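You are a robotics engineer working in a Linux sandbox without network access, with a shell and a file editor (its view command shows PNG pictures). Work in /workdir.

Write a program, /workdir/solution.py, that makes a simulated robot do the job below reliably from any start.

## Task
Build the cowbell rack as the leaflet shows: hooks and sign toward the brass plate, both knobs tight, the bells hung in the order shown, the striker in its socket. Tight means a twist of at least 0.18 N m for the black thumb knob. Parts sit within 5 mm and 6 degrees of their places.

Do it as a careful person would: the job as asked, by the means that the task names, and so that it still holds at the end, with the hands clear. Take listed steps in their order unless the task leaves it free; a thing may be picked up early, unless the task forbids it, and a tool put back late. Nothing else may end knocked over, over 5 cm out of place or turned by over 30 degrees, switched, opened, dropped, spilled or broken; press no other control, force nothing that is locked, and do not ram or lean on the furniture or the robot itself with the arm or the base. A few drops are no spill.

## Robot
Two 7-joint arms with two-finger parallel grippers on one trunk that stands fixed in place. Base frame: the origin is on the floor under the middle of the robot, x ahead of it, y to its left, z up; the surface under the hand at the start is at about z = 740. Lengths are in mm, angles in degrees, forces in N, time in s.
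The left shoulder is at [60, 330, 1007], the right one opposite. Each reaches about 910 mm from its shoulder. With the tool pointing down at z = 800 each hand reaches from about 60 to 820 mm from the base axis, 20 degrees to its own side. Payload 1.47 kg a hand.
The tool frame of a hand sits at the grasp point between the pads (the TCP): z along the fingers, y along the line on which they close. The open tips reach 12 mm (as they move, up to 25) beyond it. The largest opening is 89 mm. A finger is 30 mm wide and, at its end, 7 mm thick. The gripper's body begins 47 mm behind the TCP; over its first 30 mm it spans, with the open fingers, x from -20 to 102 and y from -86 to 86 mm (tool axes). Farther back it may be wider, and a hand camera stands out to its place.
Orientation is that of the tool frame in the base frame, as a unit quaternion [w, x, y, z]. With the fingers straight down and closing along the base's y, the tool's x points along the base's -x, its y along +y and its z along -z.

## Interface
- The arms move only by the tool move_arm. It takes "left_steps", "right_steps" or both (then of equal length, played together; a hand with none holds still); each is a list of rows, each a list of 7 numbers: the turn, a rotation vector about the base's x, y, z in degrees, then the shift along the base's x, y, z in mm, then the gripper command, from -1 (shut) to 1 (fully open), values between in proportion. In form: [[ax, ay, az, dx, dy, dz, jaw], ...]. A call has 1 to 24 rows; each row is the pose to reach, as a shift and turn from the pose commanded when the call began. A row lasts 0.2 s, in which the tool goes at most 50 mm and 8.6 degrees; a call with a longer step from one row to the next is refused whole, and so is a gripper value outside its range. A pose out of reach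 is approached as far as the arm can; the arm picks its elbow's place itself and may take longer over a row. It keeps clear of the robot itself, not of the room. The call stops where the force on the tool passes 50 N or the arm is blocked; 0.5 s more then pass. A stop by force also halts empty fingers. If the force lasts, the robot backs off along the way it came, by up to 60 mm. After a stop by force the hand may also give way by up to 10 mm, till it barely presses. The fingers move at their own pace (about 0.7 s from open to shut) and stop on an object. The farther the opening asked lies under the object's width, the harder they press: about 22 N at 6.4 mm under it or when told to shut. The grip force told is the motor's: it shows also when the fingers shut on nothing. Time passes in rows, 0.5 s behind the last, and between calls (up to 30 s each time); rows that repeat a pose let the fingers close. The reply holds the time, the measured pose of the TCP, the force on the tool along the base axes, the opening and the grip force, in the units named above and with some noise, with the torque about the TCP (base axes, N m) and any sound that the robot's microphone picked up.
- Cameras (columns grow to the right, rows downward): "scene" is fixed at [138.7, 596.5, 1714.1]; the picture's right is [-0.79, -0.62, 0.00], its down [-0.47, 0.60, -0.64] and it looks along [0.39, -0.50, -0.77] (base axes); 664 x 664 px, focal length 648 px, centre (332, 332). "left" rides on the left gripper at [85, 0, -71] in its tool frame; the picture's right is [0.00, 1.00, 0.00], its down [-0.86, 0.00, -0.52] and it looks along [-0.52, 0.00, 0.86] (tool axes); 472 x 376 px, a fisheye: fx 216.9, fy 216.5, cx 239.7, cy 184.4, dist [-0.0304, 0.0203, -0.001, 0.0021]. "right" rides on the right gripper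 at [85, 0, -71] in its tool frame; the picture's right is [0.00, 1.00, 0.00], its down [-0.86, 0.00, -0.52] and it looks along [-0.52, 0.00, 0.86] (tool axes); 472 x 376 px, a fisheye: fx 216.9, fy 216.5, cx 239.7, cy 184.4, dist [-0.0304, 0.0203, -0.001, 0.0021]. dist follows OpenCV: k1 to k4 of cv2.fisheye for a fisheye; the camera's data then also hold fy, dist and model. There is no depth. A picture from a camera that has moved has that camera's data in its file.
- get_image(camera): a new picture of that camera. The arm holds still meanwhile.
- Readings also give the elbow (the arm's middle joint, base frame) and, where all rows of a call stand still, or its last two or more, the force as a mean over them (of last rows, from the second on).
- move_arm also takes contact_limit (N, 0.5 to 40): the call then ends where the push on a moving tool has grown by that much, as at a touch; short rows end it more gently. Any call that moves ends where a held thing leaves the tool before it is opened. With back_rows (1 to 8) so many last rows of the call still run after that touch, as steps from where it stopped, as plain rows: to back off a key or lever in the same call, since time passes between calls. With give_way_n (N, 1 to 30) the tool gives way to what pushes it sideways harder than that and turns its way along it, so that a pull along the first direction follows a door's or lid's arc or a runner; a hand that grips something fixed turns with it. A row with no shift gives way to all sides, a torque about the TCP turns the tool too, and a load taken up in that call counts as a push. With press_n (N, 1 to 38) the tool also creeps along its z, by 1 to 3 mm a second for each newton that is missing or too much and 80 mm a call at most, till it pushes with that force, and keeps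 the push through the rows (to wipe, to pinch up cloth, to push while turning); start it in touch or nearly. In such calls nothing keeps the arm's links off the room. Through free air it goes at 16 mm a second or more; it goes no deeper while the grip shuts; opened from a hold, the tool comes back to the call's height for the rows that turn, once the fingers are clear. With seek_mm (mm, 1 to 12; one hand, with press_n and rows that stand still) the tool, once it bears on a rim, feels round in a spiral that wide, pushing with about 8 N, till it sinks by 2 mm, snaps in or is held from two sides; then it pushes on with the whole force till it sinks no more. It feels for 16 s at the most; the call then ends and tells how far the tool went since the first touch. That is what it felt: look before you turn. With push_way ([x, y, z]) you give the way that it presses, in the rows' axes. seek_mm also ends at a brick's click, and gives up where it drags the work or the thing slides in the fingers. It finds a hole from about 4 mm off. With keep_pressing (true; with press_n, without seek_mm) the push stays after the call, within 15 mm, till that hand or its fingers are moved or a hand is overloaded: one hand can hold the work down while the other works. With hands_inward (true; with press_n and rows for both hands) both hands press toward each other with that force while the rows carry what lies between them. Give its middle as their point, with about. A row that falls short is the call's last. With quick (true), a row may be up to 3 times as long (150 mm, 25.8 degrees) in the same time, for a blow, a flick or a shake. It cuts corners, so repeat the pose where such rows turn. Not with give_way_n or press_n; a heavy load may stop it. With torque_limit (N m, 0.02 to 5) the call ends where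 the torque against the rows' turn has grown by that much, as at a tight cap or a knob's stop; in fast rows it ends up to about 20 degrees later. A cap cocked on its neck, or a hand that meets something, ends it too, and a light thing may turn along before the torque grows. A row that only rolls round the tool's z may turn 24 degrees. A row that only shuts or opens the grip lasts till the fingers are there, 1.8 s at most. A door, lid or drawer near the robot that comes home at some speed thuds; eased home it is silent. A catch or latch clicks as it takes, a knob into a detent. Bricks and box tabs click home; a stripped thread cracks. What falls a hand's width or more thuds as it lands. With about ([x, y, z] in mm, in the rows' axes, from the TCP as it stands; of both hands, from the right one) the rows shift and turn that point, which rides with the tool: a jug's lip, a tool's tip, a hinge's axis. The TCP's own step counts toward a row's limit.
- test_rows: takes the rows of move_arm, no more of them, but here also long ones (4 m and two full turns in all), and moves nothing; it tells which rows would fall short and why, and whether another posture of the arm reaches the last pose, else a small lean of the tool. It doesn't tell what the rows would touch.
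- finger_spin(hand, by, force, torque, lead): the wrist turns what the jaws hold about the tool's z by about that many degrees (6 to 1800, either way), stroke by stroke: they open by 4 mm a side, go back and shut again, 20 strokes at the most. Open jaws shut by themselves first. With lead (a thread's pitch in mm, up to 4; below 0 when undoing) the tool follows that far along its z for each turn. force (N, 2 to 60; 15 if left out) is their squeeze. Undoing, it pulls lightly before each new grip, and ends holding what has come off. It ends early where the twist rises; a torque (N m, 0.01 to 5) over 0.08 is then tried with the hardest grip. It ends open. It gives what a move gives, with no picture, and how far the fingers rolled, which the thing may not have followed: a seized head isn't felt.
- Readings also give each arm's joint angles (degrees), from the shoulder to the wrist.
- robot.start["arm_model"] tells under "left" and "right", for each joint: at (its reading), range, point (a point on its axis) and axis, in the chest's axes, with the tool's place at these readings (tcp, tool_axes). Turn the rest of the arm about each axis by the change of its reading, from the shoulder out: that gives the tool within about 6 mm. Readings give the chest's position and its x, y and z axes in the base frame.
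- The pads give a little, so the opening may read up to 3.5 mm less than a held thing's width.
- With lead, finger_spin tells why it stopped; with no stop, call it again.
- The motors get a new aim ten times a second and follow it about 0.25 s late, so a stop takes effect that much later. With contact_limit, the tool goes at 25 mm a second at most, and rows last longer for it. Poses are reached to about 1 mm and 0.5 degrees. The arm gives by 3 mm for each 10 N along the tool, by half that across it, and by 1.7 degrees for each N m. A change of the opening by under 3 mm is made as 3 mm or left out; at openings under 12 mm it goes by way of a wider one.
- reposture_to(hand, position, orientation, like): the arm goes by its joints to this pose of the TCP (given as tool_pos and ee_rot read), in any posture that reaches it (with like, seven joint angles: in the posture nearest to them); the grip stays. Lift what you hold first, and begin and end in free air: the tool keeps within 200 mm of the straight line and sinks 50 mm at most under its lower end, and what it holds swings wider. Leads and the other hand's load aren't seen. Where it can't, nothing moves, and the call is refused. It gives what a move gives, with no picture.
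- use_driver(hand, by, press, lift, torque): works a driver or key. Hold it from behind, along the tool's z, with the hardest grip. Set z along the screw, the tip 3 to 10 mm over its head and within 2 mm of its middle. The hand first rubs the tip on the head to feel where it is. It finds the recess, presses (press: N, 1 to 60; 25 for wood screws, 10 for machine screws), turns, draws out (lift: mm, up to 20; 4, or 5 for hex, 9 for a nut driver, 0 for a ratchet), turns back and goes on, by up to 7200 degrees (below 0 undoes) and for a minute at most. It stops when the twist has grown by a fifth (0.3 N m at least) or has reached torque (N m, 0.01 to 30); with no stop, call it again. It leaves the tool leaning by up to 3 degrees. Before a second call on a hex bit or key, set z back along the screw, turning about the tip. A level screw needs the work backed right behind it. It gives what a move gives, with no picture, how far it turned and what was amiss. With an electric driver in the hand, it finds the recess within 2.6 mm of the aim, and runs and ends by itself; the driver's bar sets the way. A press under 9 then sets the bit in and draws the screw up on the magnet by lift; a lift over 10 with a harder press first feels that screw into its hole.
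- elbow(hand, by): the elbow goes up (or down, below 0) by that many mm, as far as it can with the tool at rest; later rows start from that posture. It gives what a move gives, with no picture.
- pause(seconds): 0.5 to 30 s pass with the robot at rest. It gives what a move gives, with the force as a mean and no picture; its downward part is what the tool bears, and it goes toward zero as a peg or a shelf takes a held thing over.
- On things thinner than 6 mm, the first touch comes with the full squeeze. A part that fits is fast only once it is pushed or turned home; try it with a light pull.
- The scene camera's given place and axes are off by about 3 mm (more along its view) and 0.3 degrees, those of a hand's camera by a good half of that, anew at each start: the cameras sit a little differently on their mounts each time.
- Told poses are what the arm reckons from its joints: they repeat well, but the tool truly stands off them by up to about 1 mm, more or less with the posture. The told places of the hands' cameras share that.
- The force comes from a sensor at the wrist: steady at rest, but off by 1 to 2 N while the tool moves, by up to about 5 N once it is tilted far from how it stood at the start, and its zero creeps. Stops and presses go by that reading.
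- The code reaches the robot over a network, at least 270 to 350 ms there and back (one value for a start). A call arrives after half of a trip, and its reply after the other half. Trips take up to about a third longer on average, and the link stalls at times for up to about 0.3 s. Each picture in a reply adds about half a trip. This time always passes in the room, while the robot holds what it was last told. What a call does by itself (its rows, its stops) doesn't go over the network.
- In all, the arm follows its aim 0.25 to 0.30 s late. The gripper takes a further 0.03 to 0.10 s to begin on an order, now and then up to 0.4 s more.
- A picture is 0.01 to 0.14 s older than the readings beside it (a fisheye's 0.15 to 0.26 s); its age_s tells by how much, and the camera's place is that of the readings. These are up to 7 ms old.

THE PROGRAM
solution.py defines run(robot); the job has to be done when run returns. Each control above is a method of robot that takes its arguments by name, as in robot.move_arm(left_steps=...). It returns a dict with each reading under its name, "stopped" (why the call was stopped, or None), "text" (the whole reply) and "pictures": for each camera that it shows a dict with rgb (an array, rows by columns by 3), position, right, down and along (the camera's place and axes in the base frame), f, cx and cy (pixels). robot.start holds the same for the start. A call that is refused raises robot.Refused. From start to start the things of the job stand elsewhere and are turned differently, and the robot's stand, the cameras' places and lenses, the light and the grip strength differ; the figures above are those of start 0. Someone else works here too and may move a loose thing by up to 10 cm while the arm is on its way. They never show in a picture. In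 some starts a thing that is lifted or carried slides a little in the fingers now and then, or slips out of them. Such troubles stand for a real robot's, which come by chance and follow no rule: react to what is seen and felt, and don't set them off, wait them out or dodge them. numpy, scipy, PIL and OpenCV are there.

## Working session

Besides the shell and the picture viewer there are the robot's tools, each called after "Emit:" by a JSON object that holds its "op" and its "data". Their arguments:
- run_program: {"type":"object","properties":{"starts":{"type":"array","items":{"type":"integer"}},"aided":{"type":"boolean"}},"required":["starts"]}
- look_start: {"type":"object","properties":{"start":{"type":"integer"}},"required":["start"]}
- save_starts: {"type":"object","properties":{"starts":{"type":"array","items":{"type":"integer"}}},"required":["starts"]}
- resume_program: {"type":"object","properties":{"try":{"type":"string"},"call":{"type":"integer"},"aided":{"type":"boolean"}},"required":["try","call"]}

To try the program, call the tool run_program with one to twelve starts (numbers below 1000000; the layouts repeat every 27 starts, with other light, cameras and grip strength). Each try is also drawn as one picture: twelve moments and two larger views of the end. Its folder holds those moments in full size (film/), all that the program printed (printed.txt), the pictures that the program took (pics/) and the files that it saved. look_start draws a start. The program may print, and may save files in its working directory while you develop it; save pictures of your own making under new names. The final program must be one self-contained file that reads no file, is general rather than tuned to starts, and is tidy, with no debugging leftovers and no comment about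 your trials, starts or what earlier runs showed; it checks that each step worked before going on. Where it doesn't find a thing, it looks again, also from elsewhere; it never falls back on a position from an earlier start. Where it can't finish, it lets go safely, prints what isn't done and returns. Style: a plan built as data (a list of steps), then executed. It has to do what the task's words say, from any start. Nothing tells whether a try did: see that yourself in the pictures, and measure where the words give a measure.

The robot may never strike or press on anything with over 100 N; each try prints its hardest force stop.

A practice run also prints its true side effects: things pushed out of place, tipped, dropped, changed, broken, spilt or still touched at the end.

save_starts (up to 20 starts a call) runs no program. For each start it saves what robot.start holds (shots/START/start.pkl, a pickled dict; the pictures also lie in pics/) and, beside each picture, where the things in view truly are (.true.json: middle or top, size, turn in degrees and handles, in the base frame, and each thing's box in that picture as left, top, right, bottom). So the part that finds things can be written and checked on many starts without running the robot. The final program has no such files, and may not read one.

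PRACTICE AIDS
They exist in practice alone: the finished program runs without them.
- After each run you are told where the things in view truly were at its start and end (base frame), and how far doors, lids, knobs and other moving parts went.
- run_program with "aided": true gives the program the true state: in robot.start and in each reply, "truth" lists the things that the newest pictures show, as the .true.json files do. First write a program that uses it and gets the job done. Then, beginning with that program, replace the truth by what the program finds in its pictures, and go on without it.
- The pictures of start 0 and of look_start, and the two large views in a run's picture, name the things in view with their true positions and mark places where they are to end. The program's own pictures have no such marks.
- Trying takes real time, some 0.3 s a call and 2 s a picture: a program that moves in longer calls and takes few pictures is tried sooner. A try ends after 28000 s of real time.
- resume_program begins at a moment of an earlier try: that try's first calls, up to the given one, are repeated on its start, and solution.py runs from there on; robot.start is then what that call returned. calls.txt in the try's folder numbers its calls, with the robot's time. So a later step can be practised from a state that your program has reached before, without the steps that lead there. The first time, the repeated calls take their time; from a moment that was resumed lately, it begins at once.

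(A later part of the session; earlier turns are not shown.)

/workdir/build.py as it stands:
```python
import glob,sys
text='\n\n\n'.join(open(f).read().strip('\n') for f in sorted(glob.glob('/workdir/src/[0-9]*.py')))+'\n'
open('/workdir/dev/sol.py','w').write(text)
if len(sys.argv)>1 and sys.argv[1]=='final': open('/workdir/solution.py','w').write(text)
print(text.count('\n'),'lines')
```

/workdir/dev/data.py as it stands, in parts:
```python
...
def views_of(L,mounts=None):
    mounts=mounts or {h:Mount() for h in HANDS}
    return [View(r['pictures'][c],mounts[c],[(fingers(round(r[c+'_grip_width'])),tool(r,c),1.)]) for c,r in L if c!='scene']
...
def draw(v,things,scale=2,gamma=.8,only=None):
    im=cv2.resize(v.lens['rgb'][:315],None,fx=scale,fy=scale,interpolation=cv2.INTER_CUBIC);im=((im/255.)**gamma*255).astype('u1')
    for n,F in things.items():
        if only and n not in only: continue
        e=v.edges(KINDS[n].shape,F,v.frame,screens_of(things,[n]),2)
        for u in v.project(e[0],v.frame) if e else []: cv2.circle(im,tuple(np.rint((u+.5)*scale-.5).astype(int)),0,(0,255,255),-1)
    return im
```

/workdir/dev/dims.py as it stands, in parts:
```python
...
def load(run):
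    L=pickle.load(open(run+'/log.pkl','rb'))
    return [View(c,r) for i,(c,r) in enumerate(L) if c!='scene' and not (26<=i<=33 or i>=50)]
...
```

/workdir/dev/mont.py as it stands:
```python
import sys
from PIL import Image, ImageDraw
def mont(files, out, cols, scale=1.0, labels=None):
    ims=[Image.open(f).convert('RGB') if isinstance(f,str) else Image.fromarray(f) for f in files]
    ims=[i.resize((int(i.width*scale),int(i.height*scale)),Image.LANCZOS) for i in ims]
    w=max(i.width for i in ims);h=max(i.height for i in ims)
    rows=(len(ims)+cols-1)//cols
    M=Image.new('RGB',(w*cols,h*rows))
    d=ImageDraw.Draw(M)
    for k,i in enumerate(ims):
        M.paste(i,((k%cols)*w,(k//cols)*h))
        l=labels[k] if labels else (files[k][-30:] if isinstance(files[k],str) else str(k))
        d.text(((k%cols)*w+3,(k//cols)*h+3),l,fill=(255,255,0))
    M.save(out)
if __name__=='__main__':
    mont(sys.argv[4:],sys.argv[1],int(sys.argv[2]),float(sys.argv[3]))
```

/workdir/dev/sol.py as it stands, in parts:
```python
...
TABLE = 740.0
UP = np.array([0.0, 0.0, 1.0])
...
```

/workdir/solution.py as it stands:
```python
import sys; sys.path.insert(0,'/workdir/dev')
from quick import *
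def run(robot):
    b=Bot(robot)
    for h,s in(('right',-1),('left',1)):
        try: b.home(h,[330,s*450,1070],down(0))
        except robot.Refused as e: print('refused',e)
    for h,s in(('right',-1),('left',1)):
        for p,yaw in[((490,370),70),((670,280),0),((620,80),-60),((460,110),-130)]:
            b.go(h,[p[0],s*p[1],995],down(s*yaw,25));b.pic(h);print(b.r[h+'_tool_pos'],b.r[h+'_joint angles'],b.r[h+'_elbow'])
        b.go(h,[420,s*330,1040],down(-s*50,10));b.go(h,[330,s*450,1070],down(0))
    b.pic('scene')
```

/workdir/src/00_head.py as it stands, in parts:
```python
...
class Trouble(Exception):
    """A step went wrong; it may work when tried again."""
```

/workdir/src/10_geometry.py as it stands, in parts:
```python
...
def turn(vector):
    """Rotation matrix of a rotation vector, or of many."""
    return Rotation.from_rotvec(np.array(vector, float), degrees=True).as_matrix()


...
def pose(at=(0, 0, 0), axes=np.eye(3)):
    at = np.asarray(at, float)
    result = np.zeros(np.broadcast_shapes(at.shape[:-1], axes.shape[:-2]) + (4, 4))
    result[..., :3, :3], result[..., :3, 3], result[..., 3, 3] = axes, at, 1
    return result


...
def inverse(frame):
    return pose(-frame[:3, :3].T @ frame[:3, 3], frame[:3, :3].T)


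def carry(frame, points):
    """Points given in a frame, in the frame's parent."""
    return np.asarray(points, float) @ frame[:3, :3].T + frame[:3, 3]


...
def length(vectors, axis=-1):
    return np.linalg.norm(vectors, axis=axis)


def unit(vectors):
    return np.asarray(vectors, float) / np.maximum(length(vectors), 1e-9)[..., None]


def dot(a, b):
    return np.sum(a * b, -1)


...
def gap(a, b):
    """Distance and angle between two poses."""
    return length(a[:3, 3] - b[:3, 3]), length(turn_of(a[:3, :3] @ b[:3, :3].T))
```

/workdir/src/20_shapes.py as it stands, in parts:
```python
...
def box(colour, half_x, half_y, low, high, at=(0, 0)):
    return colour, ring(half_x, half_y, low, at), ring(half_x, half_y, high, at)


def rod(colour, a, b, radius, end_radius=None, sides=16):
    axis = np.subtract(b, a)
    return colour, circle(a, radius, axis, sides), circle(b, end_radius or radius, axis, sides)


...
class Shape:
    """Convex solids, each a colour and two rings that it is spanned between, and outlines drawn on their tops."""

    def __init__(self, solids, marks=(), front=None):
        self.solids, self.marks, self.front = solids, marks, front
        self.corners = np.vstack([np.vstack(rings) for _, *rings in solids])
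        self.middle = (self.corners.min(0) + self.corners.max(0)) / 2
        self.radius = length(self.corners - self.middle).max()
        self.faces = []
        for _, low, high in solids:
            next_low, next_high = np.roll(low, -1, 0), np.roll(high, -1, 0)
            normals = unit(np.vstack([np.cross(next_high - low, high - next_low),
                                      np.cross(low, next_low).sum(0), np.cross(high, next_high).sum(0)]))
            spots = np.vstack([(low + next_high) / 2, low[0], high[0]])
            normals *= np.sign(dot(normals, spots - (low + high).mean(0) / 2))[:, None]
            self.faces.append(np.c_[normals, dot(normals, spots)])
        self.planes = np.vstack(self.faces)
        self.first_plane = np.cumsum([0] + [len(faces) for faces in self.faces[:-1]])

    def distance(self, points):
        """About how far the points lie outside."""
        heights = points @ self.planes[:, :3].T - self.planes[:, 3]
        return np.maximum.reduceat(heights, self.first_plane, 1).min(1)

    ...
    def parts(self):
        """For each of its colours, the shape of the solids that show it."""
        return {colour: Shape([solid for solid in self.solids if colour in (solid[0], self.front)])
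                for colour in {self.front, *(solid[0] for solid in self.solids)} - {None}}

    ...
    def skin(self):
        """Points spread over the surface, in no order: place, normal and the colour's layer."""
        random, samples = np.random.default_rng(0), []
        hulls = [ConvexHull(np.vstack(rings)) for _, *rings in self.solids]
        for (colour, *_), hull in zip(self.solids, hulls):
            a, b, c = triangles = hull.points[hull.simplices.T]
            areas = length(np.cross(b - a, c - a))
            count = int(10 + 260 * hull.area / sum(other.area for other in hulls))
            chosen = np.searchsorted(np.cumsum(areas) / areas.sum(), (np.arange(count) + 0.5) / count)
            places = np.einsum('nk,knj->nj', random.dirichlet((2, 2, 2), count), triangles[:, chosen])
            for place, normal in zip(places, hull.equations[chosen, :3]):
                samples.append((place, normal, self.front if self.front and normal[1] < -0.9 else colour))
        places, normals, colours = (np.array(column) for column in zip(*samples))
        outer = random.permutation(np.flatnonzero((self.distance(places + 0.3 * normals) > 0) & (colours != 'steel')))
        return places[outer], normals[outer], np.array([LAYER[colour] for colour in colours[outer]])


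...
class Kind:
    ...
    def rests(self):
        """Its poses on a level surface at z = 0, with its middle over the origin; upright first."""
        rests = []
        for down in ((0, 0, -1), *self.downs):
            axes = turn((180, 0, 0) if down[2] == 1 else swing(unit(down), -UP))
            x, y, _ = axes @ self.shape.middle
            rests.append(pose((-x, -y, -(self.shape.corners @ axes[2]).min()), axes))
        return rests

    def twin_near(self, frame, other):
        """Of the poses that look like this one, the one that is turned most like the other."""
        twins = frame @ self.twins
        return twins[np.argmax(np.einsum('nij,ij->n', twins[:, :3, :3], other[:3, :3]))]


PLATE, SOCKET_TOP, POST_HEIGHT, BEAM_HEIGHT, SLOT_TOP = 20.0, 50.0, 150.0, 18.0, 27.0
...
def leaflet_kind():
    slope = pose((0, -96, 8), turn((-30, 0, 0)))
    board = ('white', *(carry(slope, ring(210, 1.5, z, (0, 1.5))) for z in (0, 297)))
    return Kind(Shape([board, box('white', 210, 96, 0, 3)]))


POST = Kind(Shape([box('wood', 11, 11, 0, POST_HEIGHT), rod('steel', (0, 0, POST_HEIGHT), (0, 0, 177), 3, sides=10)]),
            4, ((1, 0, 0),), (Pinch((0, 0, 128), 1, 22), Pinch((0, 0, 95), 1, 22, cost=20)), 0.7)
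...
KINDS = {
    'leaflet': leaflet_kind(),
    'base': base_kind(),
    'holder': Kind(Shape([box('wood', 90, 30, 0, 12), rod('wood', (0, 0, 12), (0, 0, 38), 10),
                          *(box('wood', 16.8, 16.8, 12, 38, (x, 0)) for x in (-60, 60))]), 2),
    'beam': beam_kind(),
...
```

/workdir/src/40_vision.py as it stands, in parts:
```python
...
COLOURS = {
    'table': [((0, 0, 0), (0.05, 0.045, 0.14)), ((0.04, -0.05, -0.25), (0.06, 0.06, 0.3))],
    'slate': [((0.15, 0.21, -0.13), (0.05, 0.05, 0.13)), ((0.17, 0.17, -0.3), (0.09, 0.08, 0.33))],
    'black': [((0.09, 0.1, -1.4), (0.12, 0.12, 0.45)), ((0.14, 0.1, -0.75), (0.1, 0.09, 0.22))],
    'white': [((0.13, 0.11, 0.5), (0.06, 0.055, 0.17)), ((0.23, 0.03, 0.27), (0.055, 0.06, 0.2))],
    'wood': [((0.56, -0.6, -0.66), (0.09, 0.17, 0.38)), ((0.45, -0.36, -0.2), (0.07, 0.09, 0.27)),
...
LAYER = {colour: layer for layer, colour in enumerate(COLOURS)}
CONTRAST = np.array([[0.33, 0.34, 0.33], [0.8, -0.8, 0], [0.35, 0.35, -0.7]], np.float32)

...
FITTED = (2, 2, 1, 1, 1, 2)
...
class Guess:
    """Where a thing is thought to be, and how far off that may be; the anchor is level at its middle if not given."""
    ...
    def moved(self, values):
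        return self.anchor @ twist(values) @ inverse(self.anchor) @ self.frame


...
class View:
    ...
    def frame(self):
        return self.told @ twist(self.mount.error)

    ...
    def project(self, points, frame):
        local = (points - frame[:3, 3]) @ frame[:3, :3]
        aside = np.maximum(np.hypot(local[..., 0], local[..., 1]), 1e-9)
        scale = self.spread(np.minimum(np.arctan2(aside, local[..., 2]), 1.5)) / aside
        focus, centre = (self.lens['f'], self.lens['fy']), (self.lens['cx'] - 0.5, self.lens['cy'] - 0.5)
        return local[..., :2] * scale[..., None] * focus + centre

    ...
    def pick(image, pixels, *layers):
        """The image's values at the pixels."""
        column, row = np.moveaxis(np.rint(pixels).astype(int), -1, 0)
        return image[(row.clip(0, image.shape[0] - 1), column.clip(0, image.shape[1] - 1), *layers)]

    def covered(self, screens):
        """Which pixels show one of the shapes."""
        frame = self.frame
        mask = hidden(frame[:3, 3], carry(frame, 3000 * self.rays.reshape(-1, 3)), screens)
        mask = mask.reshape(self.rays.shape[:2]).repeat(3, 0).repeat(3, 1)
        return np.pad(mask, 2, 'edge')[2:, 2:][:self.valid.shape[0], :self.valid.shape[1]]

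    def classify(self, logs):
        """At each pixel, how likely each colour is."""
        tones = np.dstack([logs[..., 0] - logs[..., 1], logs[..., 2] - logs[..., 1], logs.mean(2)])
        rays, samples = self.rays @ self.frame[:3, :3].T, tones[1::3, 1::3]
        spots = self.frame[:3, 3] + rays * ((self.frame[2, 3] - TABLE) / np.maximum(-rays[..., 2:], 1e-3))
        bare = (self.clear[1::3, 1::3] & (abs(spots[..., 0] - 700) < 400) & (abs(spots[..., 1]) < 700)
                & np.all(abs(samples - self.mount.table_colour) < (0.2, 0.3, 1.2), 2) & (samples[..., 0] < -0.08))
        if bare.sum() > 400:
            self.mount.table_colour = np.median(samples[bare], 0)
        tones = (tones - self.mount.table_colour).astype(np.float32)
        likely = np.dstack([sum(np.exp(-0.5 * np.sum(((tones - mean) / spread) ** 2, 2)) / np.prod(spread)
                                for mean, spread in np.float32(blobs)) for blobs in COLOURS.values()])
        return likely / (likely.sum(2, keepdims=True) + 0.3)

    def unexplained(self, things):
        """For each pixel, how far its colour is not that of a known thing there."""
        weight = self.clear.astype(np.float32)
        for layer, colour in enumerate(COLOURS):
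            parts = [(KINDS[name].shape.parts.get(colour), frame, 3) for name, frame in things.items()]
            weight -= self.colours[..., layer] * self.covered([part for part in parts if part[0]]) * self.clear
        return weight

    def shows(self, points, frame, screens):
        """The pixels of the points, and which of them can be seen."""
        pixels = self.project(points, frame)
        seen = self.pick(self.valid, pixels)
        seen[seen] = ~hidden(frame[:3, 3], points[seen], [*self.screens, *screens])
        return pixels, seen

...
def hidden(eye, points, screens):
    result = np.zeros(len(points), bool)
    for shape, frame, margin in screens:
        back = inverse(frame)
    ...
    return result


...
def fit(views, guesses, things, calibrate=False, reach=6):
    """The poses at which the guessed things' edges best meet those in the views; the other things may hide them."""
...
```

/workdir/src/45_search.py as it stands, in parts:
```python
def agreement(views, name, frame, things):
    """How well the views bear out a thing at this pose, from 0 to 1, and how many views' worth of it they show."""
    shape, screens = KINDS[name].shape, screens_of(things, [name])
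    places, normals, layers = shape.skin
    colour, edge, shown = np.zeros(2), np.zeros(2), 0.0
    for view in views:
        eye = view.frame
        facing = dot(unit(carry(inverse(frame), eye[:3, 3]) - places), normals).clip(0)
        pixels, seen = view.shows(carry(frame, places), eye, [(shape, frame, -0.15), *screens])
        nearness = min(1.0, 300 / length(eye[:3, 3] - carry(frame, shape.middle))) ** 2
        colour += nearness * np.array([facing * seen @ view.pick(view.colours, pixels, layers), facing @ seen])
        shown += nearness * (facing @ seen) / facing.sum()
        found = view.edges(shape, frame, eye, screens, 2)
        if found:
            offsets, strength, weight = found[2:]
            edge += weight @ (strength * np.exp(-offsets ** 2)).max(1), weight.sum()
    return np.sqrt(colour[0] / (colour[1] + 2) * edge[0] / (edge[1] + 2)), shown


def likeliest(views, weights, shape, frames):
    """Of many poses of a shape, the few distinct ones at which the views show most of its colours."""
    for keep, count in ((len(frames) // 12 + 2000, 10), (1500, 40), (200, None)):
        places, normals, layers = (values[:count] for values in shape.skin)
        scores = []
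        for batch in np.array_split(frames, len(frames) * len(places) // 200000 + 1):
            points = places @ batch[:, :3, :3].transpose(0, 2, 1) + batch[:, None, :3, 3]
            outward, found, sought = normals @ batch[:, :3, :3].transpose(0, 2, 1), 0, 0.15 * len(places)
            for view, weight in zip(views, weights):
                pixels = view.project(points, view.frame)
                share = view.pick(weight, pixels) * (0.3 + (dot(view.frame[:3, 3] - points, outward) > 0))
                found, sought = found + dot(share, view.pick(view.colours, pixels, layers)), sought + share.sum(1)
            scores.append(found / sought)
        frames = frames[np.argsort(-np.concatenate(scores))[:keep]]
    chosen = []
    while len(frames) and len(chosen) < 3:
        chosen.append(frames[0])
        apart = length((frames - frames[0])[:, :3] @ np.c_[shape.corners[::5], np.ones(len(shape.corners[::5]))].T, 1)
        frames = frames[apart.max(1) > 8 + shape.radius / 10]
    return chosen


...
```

View /workdir/v/a.png

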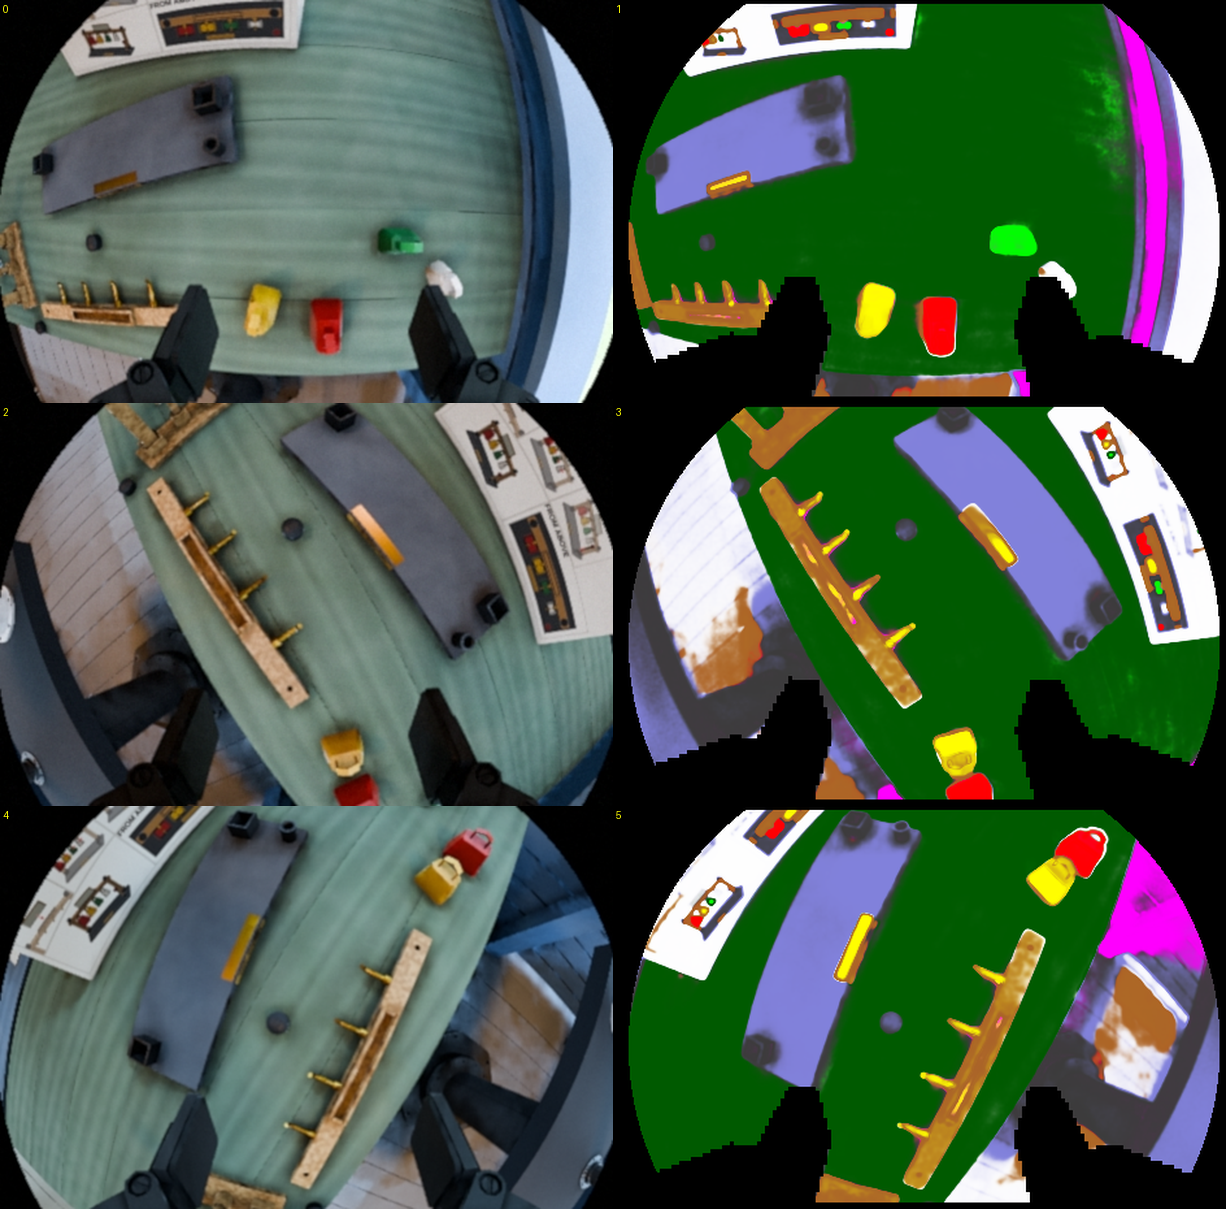

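View /workdir/v/s0.png

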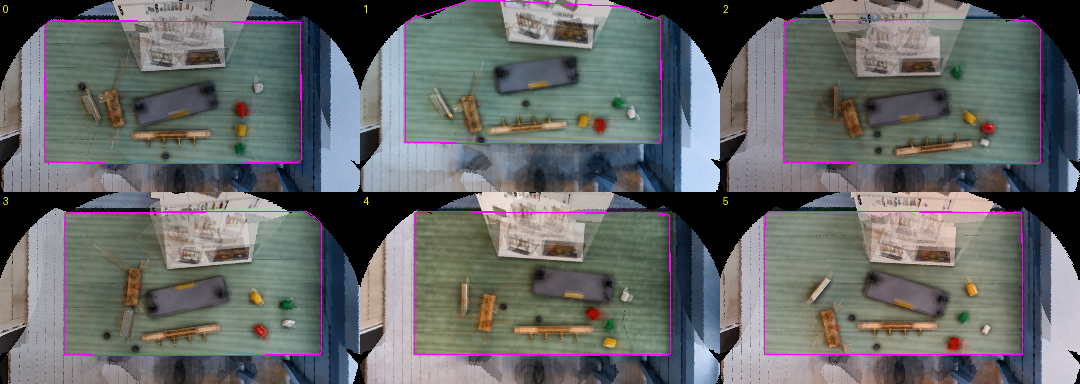

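```bash
cd /workdir && python - <<'E'
s=open('src/40_vision.py').read()
a=s.index('    def unexplained(');b=s.index('    def shows(')
s=s[:a]+'''    def evidence(self, things, table):
        """At each pixel, how much speaks for or against a thing of each colour, besides the known things."""
        unexplained = np.ones(self.clear.shape, np.float32)
        for layer, colour in enumerate(COLOURS):
            parts = [(KINDS[name].shape.parts.get(colour), frame, 3) for name, frame in things.items()]
            unexplained -= self.colours[..., layer] * self.covered([part for part in parts if part[0]])
        telling = self.enlarged(np.where(inside(table, self.table_spots()) > 0, 1, 0.25))
        weight = unexplained.clip(0) * self.clear
        return np.float32(weight[..., None] * (self.colours * (1 + telling[..., None]) - 1))

'''+s[b:]
s=s.replace('''        mask = hidden(frame[:3, 3], carry(frame, 3000 * self.rays.reshape(-1, 3)), screens)
        mask = mask.reshape(self.rays.shape[:2]).repeat(3, 0).repeat(3, 1)
        return np.pad(mask, 2, 'edge')[2:, 2:][:self.valid.shape[0], :self.valid.shape[1]]
''','''        return self.enlarged(hidden(frame[:3, 3], carry(frame, 3000 * self.rays.reshape(-1, 3)), screens))

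    def enlarged(self, values):
        """Values for the rays, which go through every third pixel, as values for all pixels."""
        image = values.reshape(self.rays.shape[:2]).repeat(3, 0).repeat(3, 1)
        return np.pad(image, (0, 2), 'edge')[:self.valid.shape[0], :self.valid.shape[1]]

    def table_spots(self):
        """Where the rays meet the table's plane."""
        rays, eye = self.rays @ self.frame[:3, :3].T, self.frame[:3, 3]
        return eye + rays * (eye[2] - TABLE) / np.maximum(-rays[..., 2:], 1e-3)
''')
s=s.replace('''        rays, samples = self.rays @ self.frame[:3, :3].T, tones[1::3, 1::3]
        spots = self.frame[:3, 3] + rays * ((self.frame[2, 3] - TABLE) / np.maximum(-rays[..., 2:], 1e-3))
''','''        spots, samples = self.table_spots(), tones[1::3, 1::3]
''')
s=s.replace("        return likely / (likely.sum(2, keepdims=True) + 0.3)\n","        return likely @ ALIKE / (likely.sum(2, keepdims=True) + 0.3)\n")
s=s.replace("CONTRAST =","""ALIKE = np.float32([[1 if a == b else 0.6 * ({a, b} in ({'slate', 'black'}, {'wood', 'yellow'})) for a in COLOURS]
                    for b in COLOURS])
CONTRAST =""")
open('src/40_vision.py','w').write(s)
s=open('src/20_shapes.py').read()
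s=s.replace("box('white', 210, 96, 0, 3)]","box(None, 210, 96, 0, 3)]").replace("rod('steel',","rod(None,")
s=s.replace("count = int(10 + 260 * hull.area / sum(other.area for other in hulls))","count = int(10 + (200 + 2 * self.radius) * hull.area / sum(other.area for other in hulls)) if colour else 0")
s=s.replace("random.permutation(np.flatnonzero((self.distance(places + 0.3 * normals) > 0) & (colours != 'steel')))","random.permutation(np.flatnonzero(self.distance(places + 0.3 * normals) > 0))")
s=s.replace("if colour in (solid[0], self.front)])\n","if colour in (solid[0], self.front)])\n")
open('src/20_shapes.py','w').write(s)
s=open('src/10_geometry.py').read()
s+='''

def inside(bounds, points):
    """How far the points lie inside a rectangle, given by its least and its greatest x and y."""
    return np.minimum(points[..., :2] - bounds[0], bounds[1] - points[..., :2]).min(-1)
'''
open('src/10_geometry.py','w').write(s)
s=open('src/45_search.py').read()
a=s.index('def likeliest(')
s=s[:a]+'''def likeliest(views, evidence, shape, frames):
    """Of many poses of a shape, the few distinct ones that the views' colours speak for most."""
    for keep, count in ((len(frames) // 20 + 1000, 12), (300, 60), (100, None)):
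        places, normals, layers = (values[:count] for values in shape.skin)
        scores = np.zeros(len(frames))
        for batch in np.array_split(np.arange(len(frames)), len(frames) * len(places) // 50000 + 1):
            axes = frames[batch, :3, :3].transpose(0, 2, 1)
            points, outward = places @ axes + frames[batch, None, :3, 3], normals @ axes
            for view, gains in zip(views, evidence):
                facing = 0.2 + np.einsum('npi,npi->np', unit(view.frame[:3, 3] - points), outward).clip(0)
                scores[batch] += dot(facing, view.pick(gains, view.project(points, view.frame), layers))
        frames = frames[np.argsort(-scores)[:keep]]
    chosen, corners = [], np.c_[shape.corners, np.ones(len(shape.corners))]
    while len(frames) and len(chosen) < 3:
        chosen.append(frames[0])
        frames = frames[length((frames - frames[0]) @ corners.T, 1).max(1) > 8 + shape.radius / 10]
    return chosen


def best_fit(views, guesses, things):
    """Of several guesses at one thing, the fitted pose that agrees best with the views, and how well it does."""
    frames = [fit(views, [guess], things)[0] for guess in guesses]
    scores = [agreement(views, guesses[0].name, frame, things) for frame in frames]
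    best = np.argmax([score * shown / (shown + 0.1) for score, shown in scores])
    return frames[best], *scores[best]


def without(things, *names):
    return {name: frame for name, frame in things.items() if name not in names}


def track(views, guess, things, table):
    """Measures a thing that is at or near its guessed pose."""
    others = without(things, guess.name)
    near = guess.moved(np.random.default_rng(0).normal(size=(1500, 6)) * guess.freedom * 2)
    frames = likeliest(views, [view.evidence(others, table) for view in views], guess.shape, near)
    return best_fit(views, [guess, *(replace(guess, frame=frame) for frame in frames)], others)


def search(views, name, things, table):
    """Looks for a thing all over the table and the base, on one side after another."""
    kind, others, best = KINDS[name], without(things, name), (None, 0.0, 0.0)
    shape, evidence = kind.shape, [view.evidence(others, table) for view in views]
    spacing = np.clip(shape.radius / 16, 4, 12)
    cells = grid(table, spacing)
    if 'base' in others:
        cells[:, 2] += PLATE * (inside(((-195, -62), (195, 62)), carry(inverse(others['base']), cells)) > 0)
    for rest in kind.rests:
        points = cells + carry(rest, shape.middle)
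        gains = sum(view.pick(gains, view.project(points, view.frame))[:, np.unique(shape.skin[2])].max(1)
                    for view, gains in zip(views, evidence))
        spots = cells[np.argsort(-gains)[:min(600, 1 + np.sum(gains > 0))]]
        span = 360 / kind.folds if rest is kind.rests[0] else 360
        yaws = np.linspace(0, span, int(span * shape.radius / 115 / spacing) + 1, endpoint=False)
        frames = pose(spots[:, None], turn(np.outer(yaws, UP))).reshape(-1, 4, 4) @ rest
        guesses = [Guess(name, frame) for frame in likeliest(views, evidence, shape, frames)]
        guesses.append(Guess(name, guesses[0].moved(np.r_[0, 0, 0, 0, 0, 180])))
        best = max(best, best_fit(views, guesses, others), key=lambda found: found[1])
        if best[1] > SURE:
            break
    return best


def grid(bounds, spacing):
    """Points in a rectangle at the table's height."""
    x, y = np.meshgrid(*(np.arange(low, high, spacing) for low, high in np.transpose(bounds)))
    return np.c_[x.ravel(), y.ravel(), np.full(x.size, TABLE)]


def table_bounds(views):
    """The least and the greatest x and y at which the views show the table."""
    cells = grid(((240, -900), (1200, 900)), 5)
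    found, sought = np.zeros((2, len(cells)))
    for view in views:
        pixels = view.project(cells, view.frame)
        seen = view.pick(view.clear, pixels) & (length(cells - view.frame[:3, 3]) < 750)
        found, sought = found + seen * view.pick(view.colours, pixels, LAYER['table']), sought + seen
    bare = cells[found > 0.6 * sought, :2]
    if len(bare) < 5000:
        raise Trouble('the table is not in sight')
    return np.percentile(bare, (0.5, 99.5), 0) + [[-3], [3]]
'''
s=s.replace('def agreement(','SURE, LIKELY = 0.62, 0.45\n\n\ndef agreement(')
open('src/45_search.py','w').write(s)
E
python build.py; cat > dev/t_search.py <<'E'
from data import *
import time
FT=pickle.load(open('/workdir/v/fits14.pkl','rb'));ims=[]
for s in map(int,sys.argv[1:]):
    L=pickle.load(open(f'/workdir/runs/014_start{s}/log.pkl','rb'))
    V=views_of(L);T=FT[s][0];out=table_bounds(V);things={};line=[];t0=time.time()
    for n in KINDS:
        t1=time.time();hint={'first post':-60,'second post':60,'striker':0}
        if n in hint: F,a,sh=track(V,Guess(n,things['holder']@pose((hint[n],0,12)),FITTED),things,out)
        else: F,a,sh=search(V,n,things,out)
        if F is None: line.append(f'{n}:NONE');continue
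        things[n]=F
        c=[T[k] for k in T if KINDS[k] is KINDS[n]]
        e=min([gap(KINDS[n].twin_near(F,G),G) for G in c],default=(0,0))
        line.append(f'{n[:3]}:{a:.2f}'+(f' ERR {e[0]:.0f},{e[1]:.0f}' if e[0]>6 or e[1]>9 else ''))
        if n in('base','beam'):
            things.update(zip(list(things),fit(V,[Guess(k,f) for k,f in things.items()],{},True)))
    print(s,round(time.time()-t0),out.ravel(),' '.join(line),flush=True)
E
cat > dev/par.sh <<'E'
#!/bin/bash
# usage: par.sh script a b c ... : splits the arguments over two processes
s=$1; shift; n=$(( ($#+1)/2 )); export OMP_NUM_THREADS=1 OPENBLAS_NUM_THREADS=1
python $s "${@:1:$n}" > /tmp/a.txt 2>&1 & python $s "${@:$((n+1))}" > /tmp/b.txt 2>&1; wait; cat /tmp/a.txt /tmp/b.txt
E
chmod +x dev/par.sh; dev/par.sh dev/t_search.py {0..11}
```

```text
782 lines
0 14 [ 382. -603. 1093.  673.] lea:0.54 ERR 34,0 bas:0.69 hol:0.68 bea:0.58 ERR 24,0 fir:0.82 sec:0.81 str:0.74 sig:0.85 red:0.85 yel:0.85 gre:0.78 whi:0.72 fir:0.40 ERR 539,0 sec:0.51 ERR 467,180
1 16 [ 477. -603. 1183.  673.] lea:0.31 bas:0.67 hol:0.64 bea:0.58 fir:0.81 sec:0.80 str:0.76 sig:0.56 ERR 496,142 red:0.77 yel:0.79 gre:0.77 whi:0.47 ERR 535,116 fir:0.77 sec:0.74
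2 14 [ 377. -708. 1098.  578.] lea:0.43 ERR 42,177 bas:0.65 hol:0.66 bea:0.69 fir:0.75 sec:0.74 str:0.75 sig:0.40 ERR 362,121 red:0.79 yel:0.80 gre:0.72 whi:0.45 ERR 705,99 fir:0.76 sec:0.73
3 12 [ 377. -708. 1093.  578.] lea:0.42 ERR 36,6 bas:0.73 hol:0.69 bea:0.59 ERR 19,0 fir:0.85 sec:0.83 str:0.75 sig:0.79 red:0.85 yel:0.78 gre:0.81 whi:0.72 fir:0.82 sec:0.79
4 14 [ 382. -653. 1093.  628.] lea:0.48 ERR 30,1 bas:0.60 hol:0.64 bea:0.57 ERR 0,180 fir:0.76 sec:0.79 str:0.79 sig:0.82 red:0.87 yel:0.82 gre:0.78 whi:0.45 ERR 297,16 fir:0.81 sec:0.74
5 15 [ 382. -613. 1098.  678.] lea:0.51 ERR 46,1 bas:0.64 hol:0.67 bea:0.76 fir:0.80 sec:0.82 str:0.75 sig:0.34 ERR 709,101 red:0.82 yel:0.79 gre:0.81 whi:0.42 ERR 380,18 fir:0.79 sec:0.37 ERR 544,6
6 14 [ 332. -558. 1043.  723.] lea:0.47 ERR 68,0 bas:0.72 hol:0.63 bea:0.78 fir:0.79 sec:0.81 str:0.72 sig:0.49 ERR 407,98 red:0.81 yel:0.81 gre:0.81 whi:0.71 fir:0.75 sec:0.79
7 13 [ 432. -658. 1143.  628.] lea:0.44 ERR 54,1 bas:0.71 hol:0.65 bea:0.54 ERR 25,0 fir:0.80 sec:0.75 str:0.78 sig:0.73 ERR 7,0 red:0.80 yel:0.78 gre:0.80 whi:0.72 fir:0.80 sec:0.74
8 10 [ 332. -703. 1048.  578.] lea:0.54 ERR 20,0 bas:0.63 hol:0.66 bea:0.75 fir:0.82 sec:0.76 str:0.77 sig:0.81 red:0.87 yel:0.80 gre:0.81 whi:0.73 fir:0.74 sec:0.70
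9 10 [ 377. -558. 1098.  723.] lea:0.51 ERR 32,0 bas:0.68 hol:0.66 bea:0.77 fir:0.77 sec:0.72 str:0.75 sig:0.89 red:0.84 yel:0.82 gre:0.82 whi:0.76 fir:0.78 sec:0.80
10 12 [ 382. -708. 1093.  573.] lea:0.55 ERR 36,0 bas:0.69 hol:0.62 bea:0.58 ERR 25,180 fir:0.75 sec:0.68 str:0.76 sig:0.76 red:0.80 yel:0.80 gre:0.76 whi:0.69 fir:0.77 sec:0.76
11 11 [ 382. -758. 1093.  523.] lea:0.48 ERR 39,1 bas:0.62 hol:0.63 bea:0.69 fir:0.77 sec:0.71 str:0.77 sig:0.82 red:0.79 yel:0.80 gre:0.77 whi:0.73 fir:0.74 sec:0.70
```

```bash
cd /workdir && python - <<'E'
s=open('src/20_shapes.py').read()
s=s.replace("        self.radius = length(self.corners - self.middle).max()\n","        self.radius = length(self.corners - self.middle).max()\n        self.core = np.vstack(solids[0][1:]).mean(0)\n")
s=s.replace("x, y, _ = axes @ self.shape.middle","x, y, _ = axes @ self.shape.core").replace("with its middle over the origin","with its core over the origin")
s=s.replace("and outlines drawn on their tops.","and outlines drawn on their tops.\n\n    The first solid is the main one; its middle is the core.\n    ")
open('src/20_shapes.py','w').write(s)
s=open('src/45_search.py').read()
s=s.replace("carry(rest, shape.middle)","carry(rest, shape.core)").replace("min(600, 1 + np.sum(gains > 0))","900")
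open('src/45_search.py','w').write(s)
E
python build.py; dev/par.sh dev/t_search.py {0..11}
cat > dev/t_lf.py <<'E'
from data import *
FT=pickle.load(open('/workdir/v/fits14.pkl','rb'));ims=[]
for s in (0,6):
    L=pickle.load(open(f'/workdir/runs/014_start{s}/log.pkl','rb'));V=views_of(L)
    F=search(V,'leaflet',{},table_bounds(V))[0];print(F[:3,3],FT[s][0]['leaflet'][:3,3],[t for c,r in L for t in r['truth'] if 'leaflet' in t['name']][:1])
    for i in(1,6): ims.append(draw(V[i],{'leaflet':F},1.5))
mont(ims,'/workdir/v/a.png',2)
E
python dev/t_lf.py
```

```text
786 lines
0 17 [ 382. -603. 1093.  673.] lea:0.56 ERR 34,180 bas:0.69 hol:0.69 bea:0.78 fir:0.83 sec:0.81 str:0.74 sig:0.45 ERR 341,166 red:0.86 yel:0.85 gre:0.79 whi:0.44 ERR 546,98 fir:0.81 sec:0.85
1 13 [ 477. -603. 1183.  673.] lea:0.51 bas:0.67 hol:0.65 bea:0.74 fir:0.80 sec:0.80 str:0.76 sig:0.79 red:0.78 yel:0.79 gre:0.77 whi:0.50 ERR 392,104 fir:0.77 sec:0.74
2 16 [ 377. -708. 1098.  578.] lea:0.43 ERR 43,176 bas:0.65 hol:0.66 bea:0.69 fir:0.75 sec:0.74 str:0.75 sig:0.40 ERR 358,90 red:0.79 yel:0.80 gre:0.72 whi:0.45 ERR 706,99 fir:0.76 sec:0.73
3 13 [ 377. -708. 1093.  578.] lea:0.56 ERR 34,0 bas:0.73 hol:0.69 bea:0.75 fir:0.84 sec:0.84 str:0.75 sig:0.80 red:0.86 yel:0.79 gre:0.81 whi:0.44 ERR 505,100 fir:0.82 sec:0.80
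4 14 [ 382. -653. 1093.  628.] lea:0.48 ERR 36,0 bas:0.60 hol:0.64 bea:0.73 fir:0.77 sec:0.79 str:0.79 sig:0.82 red:0.87 yel:0.82 gre:0.78 whi:0.44 ERR 297,16 fir:0.81 sec:0.74
5 14 [ 382. -613. 1098.  678.] lea:0.51 ERR 25,1 bas:0.64 hol:0.67 bea:0.76 fir:0.80 sec:0.82 str:0.75 sig:0.85 red:0.82 yel:0.79 gre:0.81 whi:0.26 ERR 507,99 fir:0.79 sec:0.32 ERR 417,90
6 13 [ 332. -558. 1043.  723.] lea:0.58 ERR 26,0 bas:0.72 hol:0.64 bea:0.77 fir:0.79 sec:0.81 str:0.72 sig:0.89 red:0.81 yel:0.82 gre:0.81 whi:0.72 fir:0.75 sec:0.31 ERR 274,90
7 12 [ 432. -658. 1143.  628.] lea:0.42 ERR 51,2 bas:0.71 hol:0.65 bea:0.74 fir:0.80 sec:0.75 str:0.78 sig:0.81 red:0.80 yel:0.78 gre:0.80 whi:0.72 fir:0.80 sec:0.74
8 11 [ 332. -703. 1048.  578.] lea:0.52 ERR 26,0 bas:0.63 hol:0.66 bea:0.75 fir:0.82 sec:0.75 str:0.77 sig:0.81 red:0.87 yel:0.80 gre:0.81 whi:0.73 fir:0.74 sec:0.70
9 11 [ 377. -558. 1098.  723.] lea:0.51 ERR 41,1 bas:0.68 hol:0.66 bea:0.77 fir:0.77 sec:0.72 str:0.74 sig:0.89 red:0.84 yel:0.82 gre:0.82 whi:0.76 fir:0.78 sec:0.79
10 12 [ 382. -708. 1093.  573.] lea:0.55 ERR 34,0 bas:0.69 hol:0.62 bea:0.76 fir:0.76 sec:0.69 str:0.77 sig:0.77 red:0.80 yel:0.83 gre:0.77 whi:0.72 fir:0.77 sec:0.76
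11 13 [ 382. -758. 1093.  523.] lea:0.54 ERR 37,0 bas:0.62 hol:0.63 bea:0.69 fir:0.76 sec:0.71 str:0.77 sig:0.82 red:0.79 yel:0.80 gre:0.77 whi:0.74 fir:0.74 sec:0.70
[944.26  20.02 739.6 ] [947.32 -14.2  740.44] [{'name': 'bell rack leaflet', 'centre': [947.0, -13.0, 873.0], 'size': [420.0, 193.0, 265.0], 'yaw': -87.0, 'tilt': 0, 'foot_top_z': [740.0, 1005.0]}]
[858.97  36.11 740.07] [861.51  10.42 739.94] [{'name': 'bell rack leaflet', 'centre': [862.0, 10.0, 873.0], 'size': [420.0, 193.0, 265.0], 'yaw': -86.0, 'tilt': 0, 'foot_top_z': [740.0, 1005.0]}]
```

View /workdir/v/a.png

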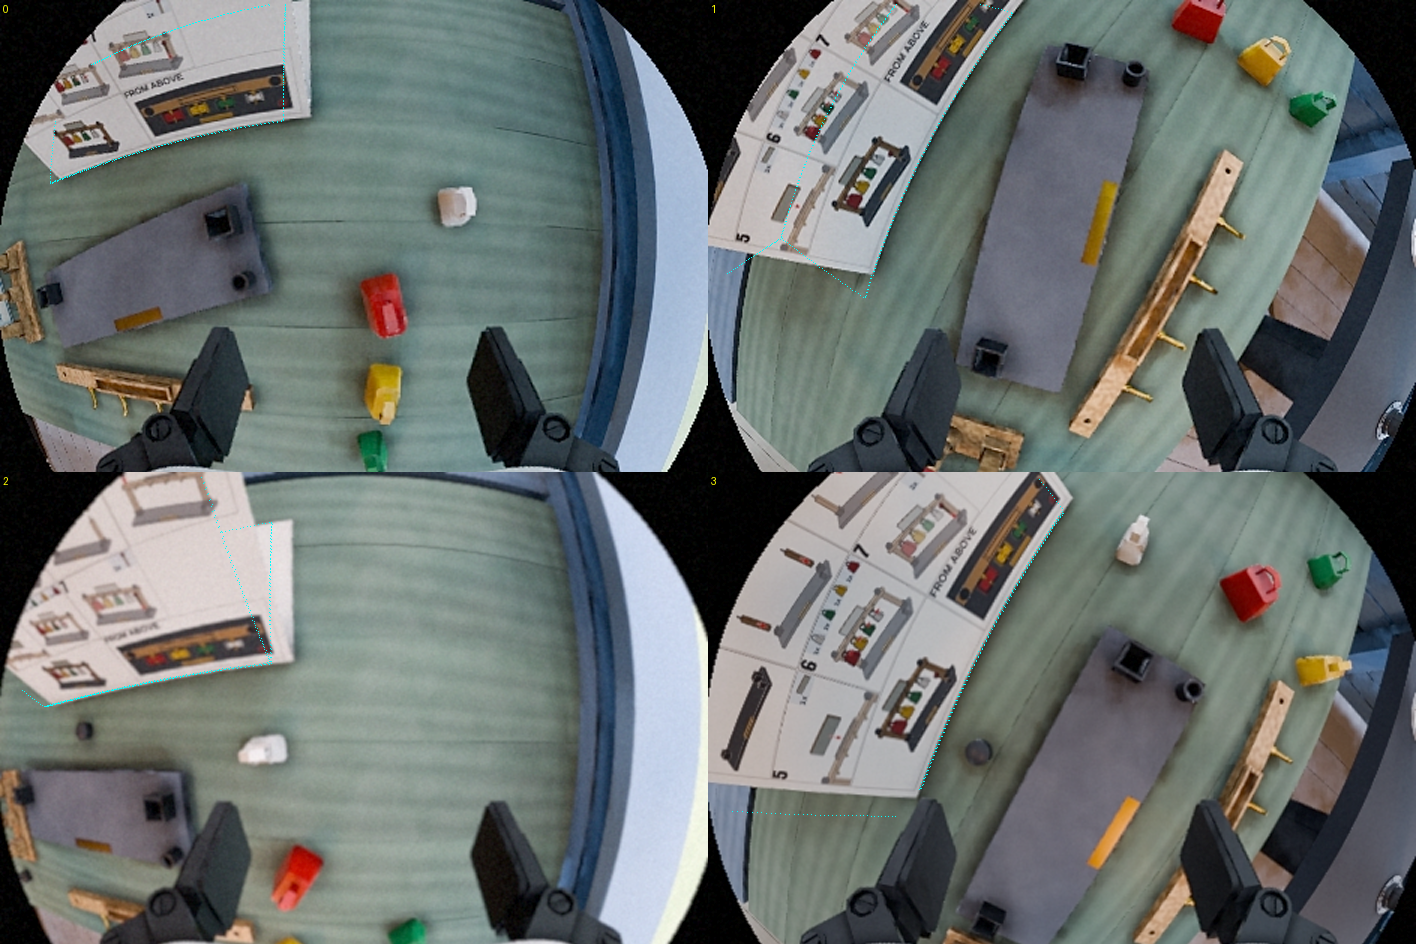

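```bash
cd /workdir && python - <<'E'
s=open('src/20_shapes.py').read()
s=s.replace("box(None, 210, 96, 0, 3)]","box('paper', 210, 96, 0, 3)]").replace("board = ('white',","board = ('paper',")
open('src/20_shapes.py','w').write(s)
s=open('src/40_vision.py').read()
a=s.index('LAYER =');b=s.index('CONTRAST =')
s=s[:a]+'''LAYER = {colour: layer for layer, colour in enumerate([*COLOURS, 'paper'])}
ALIKE = np.float32([[1 if seen == sought or (seen, sought) == ('white', 'paper')
                     else 0.85 if sought == 'paper' and seen != 'table'
                     else 0.6 * ({seen, sought} in ({'slate', 'black'}, {'wood', 'yellow'}))
                     for sought in LAYER] for seen in COLOURS])
'''+s[b:]
s=s.replace("for layer, colour in enumerate(COLOURS):\n            parts","for colour, layer in LAYER.items():\n            parts")
open('src/40_vision.py','w').write(s)
E
python build.py; dev/par.sh dev/t_search.py {0..11}
```

```text
788 lines
0 12 [ 382. -603. 1093.  673.] lea:0.71 bas:0.69 hol:0.69 bea:0.77 fir:0.82 sec:0.81 str:0.75 sig:0.85 red:0.85 yel:0.84 gre:0.78 whi:0.73 fir:0.85 sec:0.81
1 17 [ 477. -603. 1183.  673.] lea:0.25 bas:0.68 hol:0.65 bea:0.74 fir:0.80 sec:0.80 str:0.76 sig:0.55 ERR 508,126 red:0.77 yel:0.79 gre:0.77 whi:0.44 ERR 769,109 fir:0.78 sec:0.74
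2 14 [ 377. -708. 1098.  578.] lea:0.68 bas:0.65 hol:0.66 bea:0.70 fir:0.73 sec:0.78 str:0.74 sig:0.69 red:0.79 yel:0.79 gre:0.72 whi:0.56 fir:0.76 sec:0.72
3 12 [ 377. -708. 1093.  578.] lea:0.64 ERR 18,0 bas:0.73 hol:0.69 bea:0.75 fir:0.85 sec:0.84 str:0.75 sig:0.80 red:0.86 yel:0.79 gre:0.81 whi:0.72 fir:0.82 sec:0.80
4 13 [ 382. -653. 1093.  628.] lea:0.65 bas:0.60 hol:0.64 bea:0.73 fir:0.80 sec:0.77 str:0.79 sig:0.82 red:0.86 yel:0.82 gre:0.78 whi:0.75 fir:0.80 sec:0.74
5 14 [ 382. -613. 1098.  678.] lea:0.77 bas:0.64 hol:0.67 bea:0.76 fir:0.80 sec:0.82 str:0.75 sig:0.85 red:0.81 yel:0.78 gre:0.81 whi:0.23 ERR 415,98 fir:0.79 sec:0.76
6 13 [ 332. -558. 1043.  723.] lea:0.80 bas:0.72 hol:0.63 bea:0.77 fir:0.79 sec:0.81 str:0.71 sig:0.89 red:0.80 yel:0.80 gre:0.80 whi:0.71 fir:0.76 sec:0.79
7 12 [ 432. -658. 1143.  628.] lea:0.74 bas:0.71 hol:0.65 bea:0.75 fir:0.80 sec:0.75 str:0.78 sig:0.82 red:0.80 yel:0.78 gre:0.81 whi:0.74 fir:0.80 sec:0.74
8 11 [ 332. -703. 1048.  578.] lea:0.52 ERR 13,3 bas:0.63 hol:0.67 bea:0.75 fir:0.83 sec:0.75 str:0.77 sig:0.81 red:0.86 yel:0.80 gre:0.80 whi:0.73 fir:0.74 sec:0.70
9 12 [ 377. -558. 1098.  723.] lea:0.67 bas:0.68 hol:0.66 bea:0.78 fir:0.78 sec:0.72 str:0.75 sig:0.89 red:0.84 yel:0.82 gre:0.82 whi:0.76 fir:0.79 sec:0.80
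10 12 [ 382. -708. 1093.  573.] lea:0.65 ERR 19,180 bas:0.69 hol:0.62 bea:0.76 fir:0.76 sec:0.69 str:0.76 sig:0.77 red:0.80 yel:0.83 gre:0.77 whi:0.72 fir:0.77 sec:0.76
11 13 [ 382. -758. 1093.  523.] lea:0.61 ERR 21,0 bas:0.62 hol:0.63 bea:0.69 fir:0.77 sec:0.71 str:0.77 sig:0.82 red:0.79 yel:0.80 gre:0.77 whi:0.74 fir:0.74 sec:0.70
```

```bash
cd /workdir && python - <<'E'
s=open('src/45_search.py').read()
a=s.index('def likeliest(');b=s.index('def best_fit(')
s=s[:a]+'''def ranked(views, evidence, shape, frames, count=None):
    """Poses of a shape, those first that the colours in the views speak for most at so many of its points."""
    places, normals, layers = (values[:count] for values in shape.skin)
    scores = np.zeros(len(frames))
    for batch in np.array_split(np.arange(len(frames)), len(frames) * len(places) // 50000 + 1):
        axes = frames[batch, :3, :3].transpose(0, 2, 1)
        points, outward = places @ axes + frames[batch, None, :3, 3], normals @ axes
        for view, gains in zip(views, evidence):
            facing = 0.2 + np.einsum('npi,npi->np', unit(view.frame[:3, 3] - points), outward).clip(0)
            scores[batch] += dot(facing, view.pick(gains, view.project(points, view.frame), layers))
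    return frames[np.argsort(-scores)]


def likeliest(views, evidence, shape, frames):
    """Of many poses of a shape, the three best that are not alike."""
    for count, keep in ((12, len(frames) // 20 + 1000), (60, 300), (None, 100)):
        frames = ranked(views, evidence, shape, frames, count)[:keep]
    chosen, corners = [], np.c_[shape.corners, np.ones(len(shape.corners))]
    while len(frames) and len(chosen) < 3:
        chosen.append(frames[0])
        frames = frames[length((frames - frames[0]) @ corners.T, 1).max(1) > 8 + shape.radius / 10]
    return chosen


'''+s[b:]
s=s.replace('''        guesses = [Guess(name, frame) for frame in likeliest(views, evidence, shape, frames)]
        guesses.append(Guess(name, guesses[0].moved(np.r_[0, 0, 0, 0, 0, 180])))
''','''        guesses = [Guess(name, frame) for frame in likeliest(views, evidence, shape, frames)]
        guesses.append(Guess(name, guesses[0].moved(np.r_[0, 0, 0, 0, 0, 180])))
        for spread in (1, 0.5):
            nudges = RANDOM[:80] * spread * spacing * np.array([1, 1, 0, 0, 0, 60 / shape.radius])
            guesses = [Guess(name, ranked(views, evidence, shape, guess.moved(nudges))[0]) for guess in guesses]
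''')
s=s.replace("guess.moved(np.random.default_rng(0).normal(size=(1500, 6)) * guess.freedom * 2)","guess.moved(RANDOM * guess.freedom * 2)")
s=s.replace("SURE, LIKELY = 0.62, 0.45\n","SURE, LIKELY = 0.62, 0.45\nRANDOM = np.vstack([np.zeros(6), np.random.default_rng(0).normal(size=(1500, 6))])\n")
s=s.replace('''    for rest in kind.rests:
''','''    if 'leaflet' in others:
        cells = cells[inside(((-215, -100), (215, 300)), carry(inverse(others['leaflet']), cells)) < 0]
    for rest in kind.rests:
''')
open('src/45_search.py','w').write(s)
s=open('src/40_vision.py').read()
s=s.replace("parts.get(colour), frame, 3) for name","parts.get(colour), frame, 20 if colour == 'paper' else 3)\n                     for name")
open('src/40_vision.py','w').write(s)
E
python build.py; dev/par.sh dev/t_search.py {0..11}
```

```text
800 lines
0 14 [ 382. -603. 1093.  673.] lea:0.64 ERR 1,180 bas:0.51 ERR 34,0 hol:0.70 bea:0.77 fir:0.82 sec:0.81 str:0.74 sig:0.84 red:0.86 yel:0.85 gre:0.79 whi:0.72 fir:0.86 sec:0.81
1 13 [ 477. -603. 1183.  673.] lea:0.24 base:NONE hol:0.59 bea:0.67 fir:0.81 sec:0.80 str:0.76 sig:0.77 red:0.76 yel:0.78 gre:0.77 whi:0.72 fir:0.77 sec:0.49 ERR 402,90
2 15 [ 377. -708. 1098.  578.] lea:0.62 ERR 1,180 bas:0.37 hol:0.65 bea:0.69 fir:0.76 sec:0.78 str:0.74 sig:0.68 red:0.79 yel:0.77 gre:0.71 whi:0.57 fir:0.78 sec:0.73
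3 13 [ 377. -708. 1093.  578.] lea:0.64 ERR 18,0 bas:0.73 hol:0.69 bea:0.75 fir:0.84 sec:0.84 str:0.75 sig:0.80 red:0.86 yel:0.79 gre:0.81 whi:0.73 fir:0.82 sec:0.80
4 13 [ 382. -653. 1093.  628.] lea:0.65 bas:0.60 hol:0.64 bea:0.73 fir:0.80 sec:0.77 str:0.79 sig:0.82 red:0.86 yel:0.82 gre:0.78 whi:0.75 fir:0.80 sec:0.74
5 13 [ 382. -613. 1098.  678.] lea:0.77 bas:0.64 hol:0.67 bea:0.76 fir:0.80 sec:0.82 str:0.75 sig:0.85 red:0.81 yel:0.78 gre:0.81 whi:0.67 fir:0.79 sec:0.76
6 14 [ 332. -558. 1043.  723.] lea:0.80 bas:0.72 hol:0.63 bea:0.77 fir:0.79 sec:0.81 str:0.71 sig:0.89 red:0.80 yel:0.80 gre:0.80 whi:0.71 fir:0.75 sec:0.80
7 14 [ 432. -658. 1143.  628.] lea:0.74 bas:0.71 hol:0.65 bea:0.75 fir:0.80 sec:0.75 str:0.78 sig:0.82 red:0.80 yel:0.78 gre:0.81 whi:0.74 fir:0.80 sec:0.74
8 13 [ 332. -703. 1048.  578.] lea:0.54 ERR 8,3 bas:0.63 hol:0.67 bea:0.75 fir:0.83 sec:0.75 str:0.77 sig:0.81 red:0.87 yel:0.80 gre:0.81 whi:0.73 fir:0.74 sec:0.70
9 13 [ 377. -558. 1098.  723.] lea:0.69 bas:0.68 hol:0.66 bea:0.78 fir:0.78 sec:0.72 str:0.75 sig:0.90 red:0.84 yel:0.82 gre:0.82 whi:0.76 fir:0.79 sec:0.80
10 13 [ 382. -708. 1093.  573.] lea:0.61 ERR 24,0 bas:0.69 hol:0.62 bea:0.76 fir:0.76 sec:0.69 str:0.77 sig:0.77 red:0.80 yel:0.83 gre:0.77 whi:0.72 fir:0.77 sec:0.76
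11 14 [ 382. -758. 1093.  523.] lea:0.61 ERR 21,0 bas:0.62 hol:0.63 bea:0.69 fir:0.77 sec:0.71 str:0.77 sig:0.82 red:0.79 yel:0.79 gre:0.77 whi:0.73 fir:0.75 sec:0.70
```

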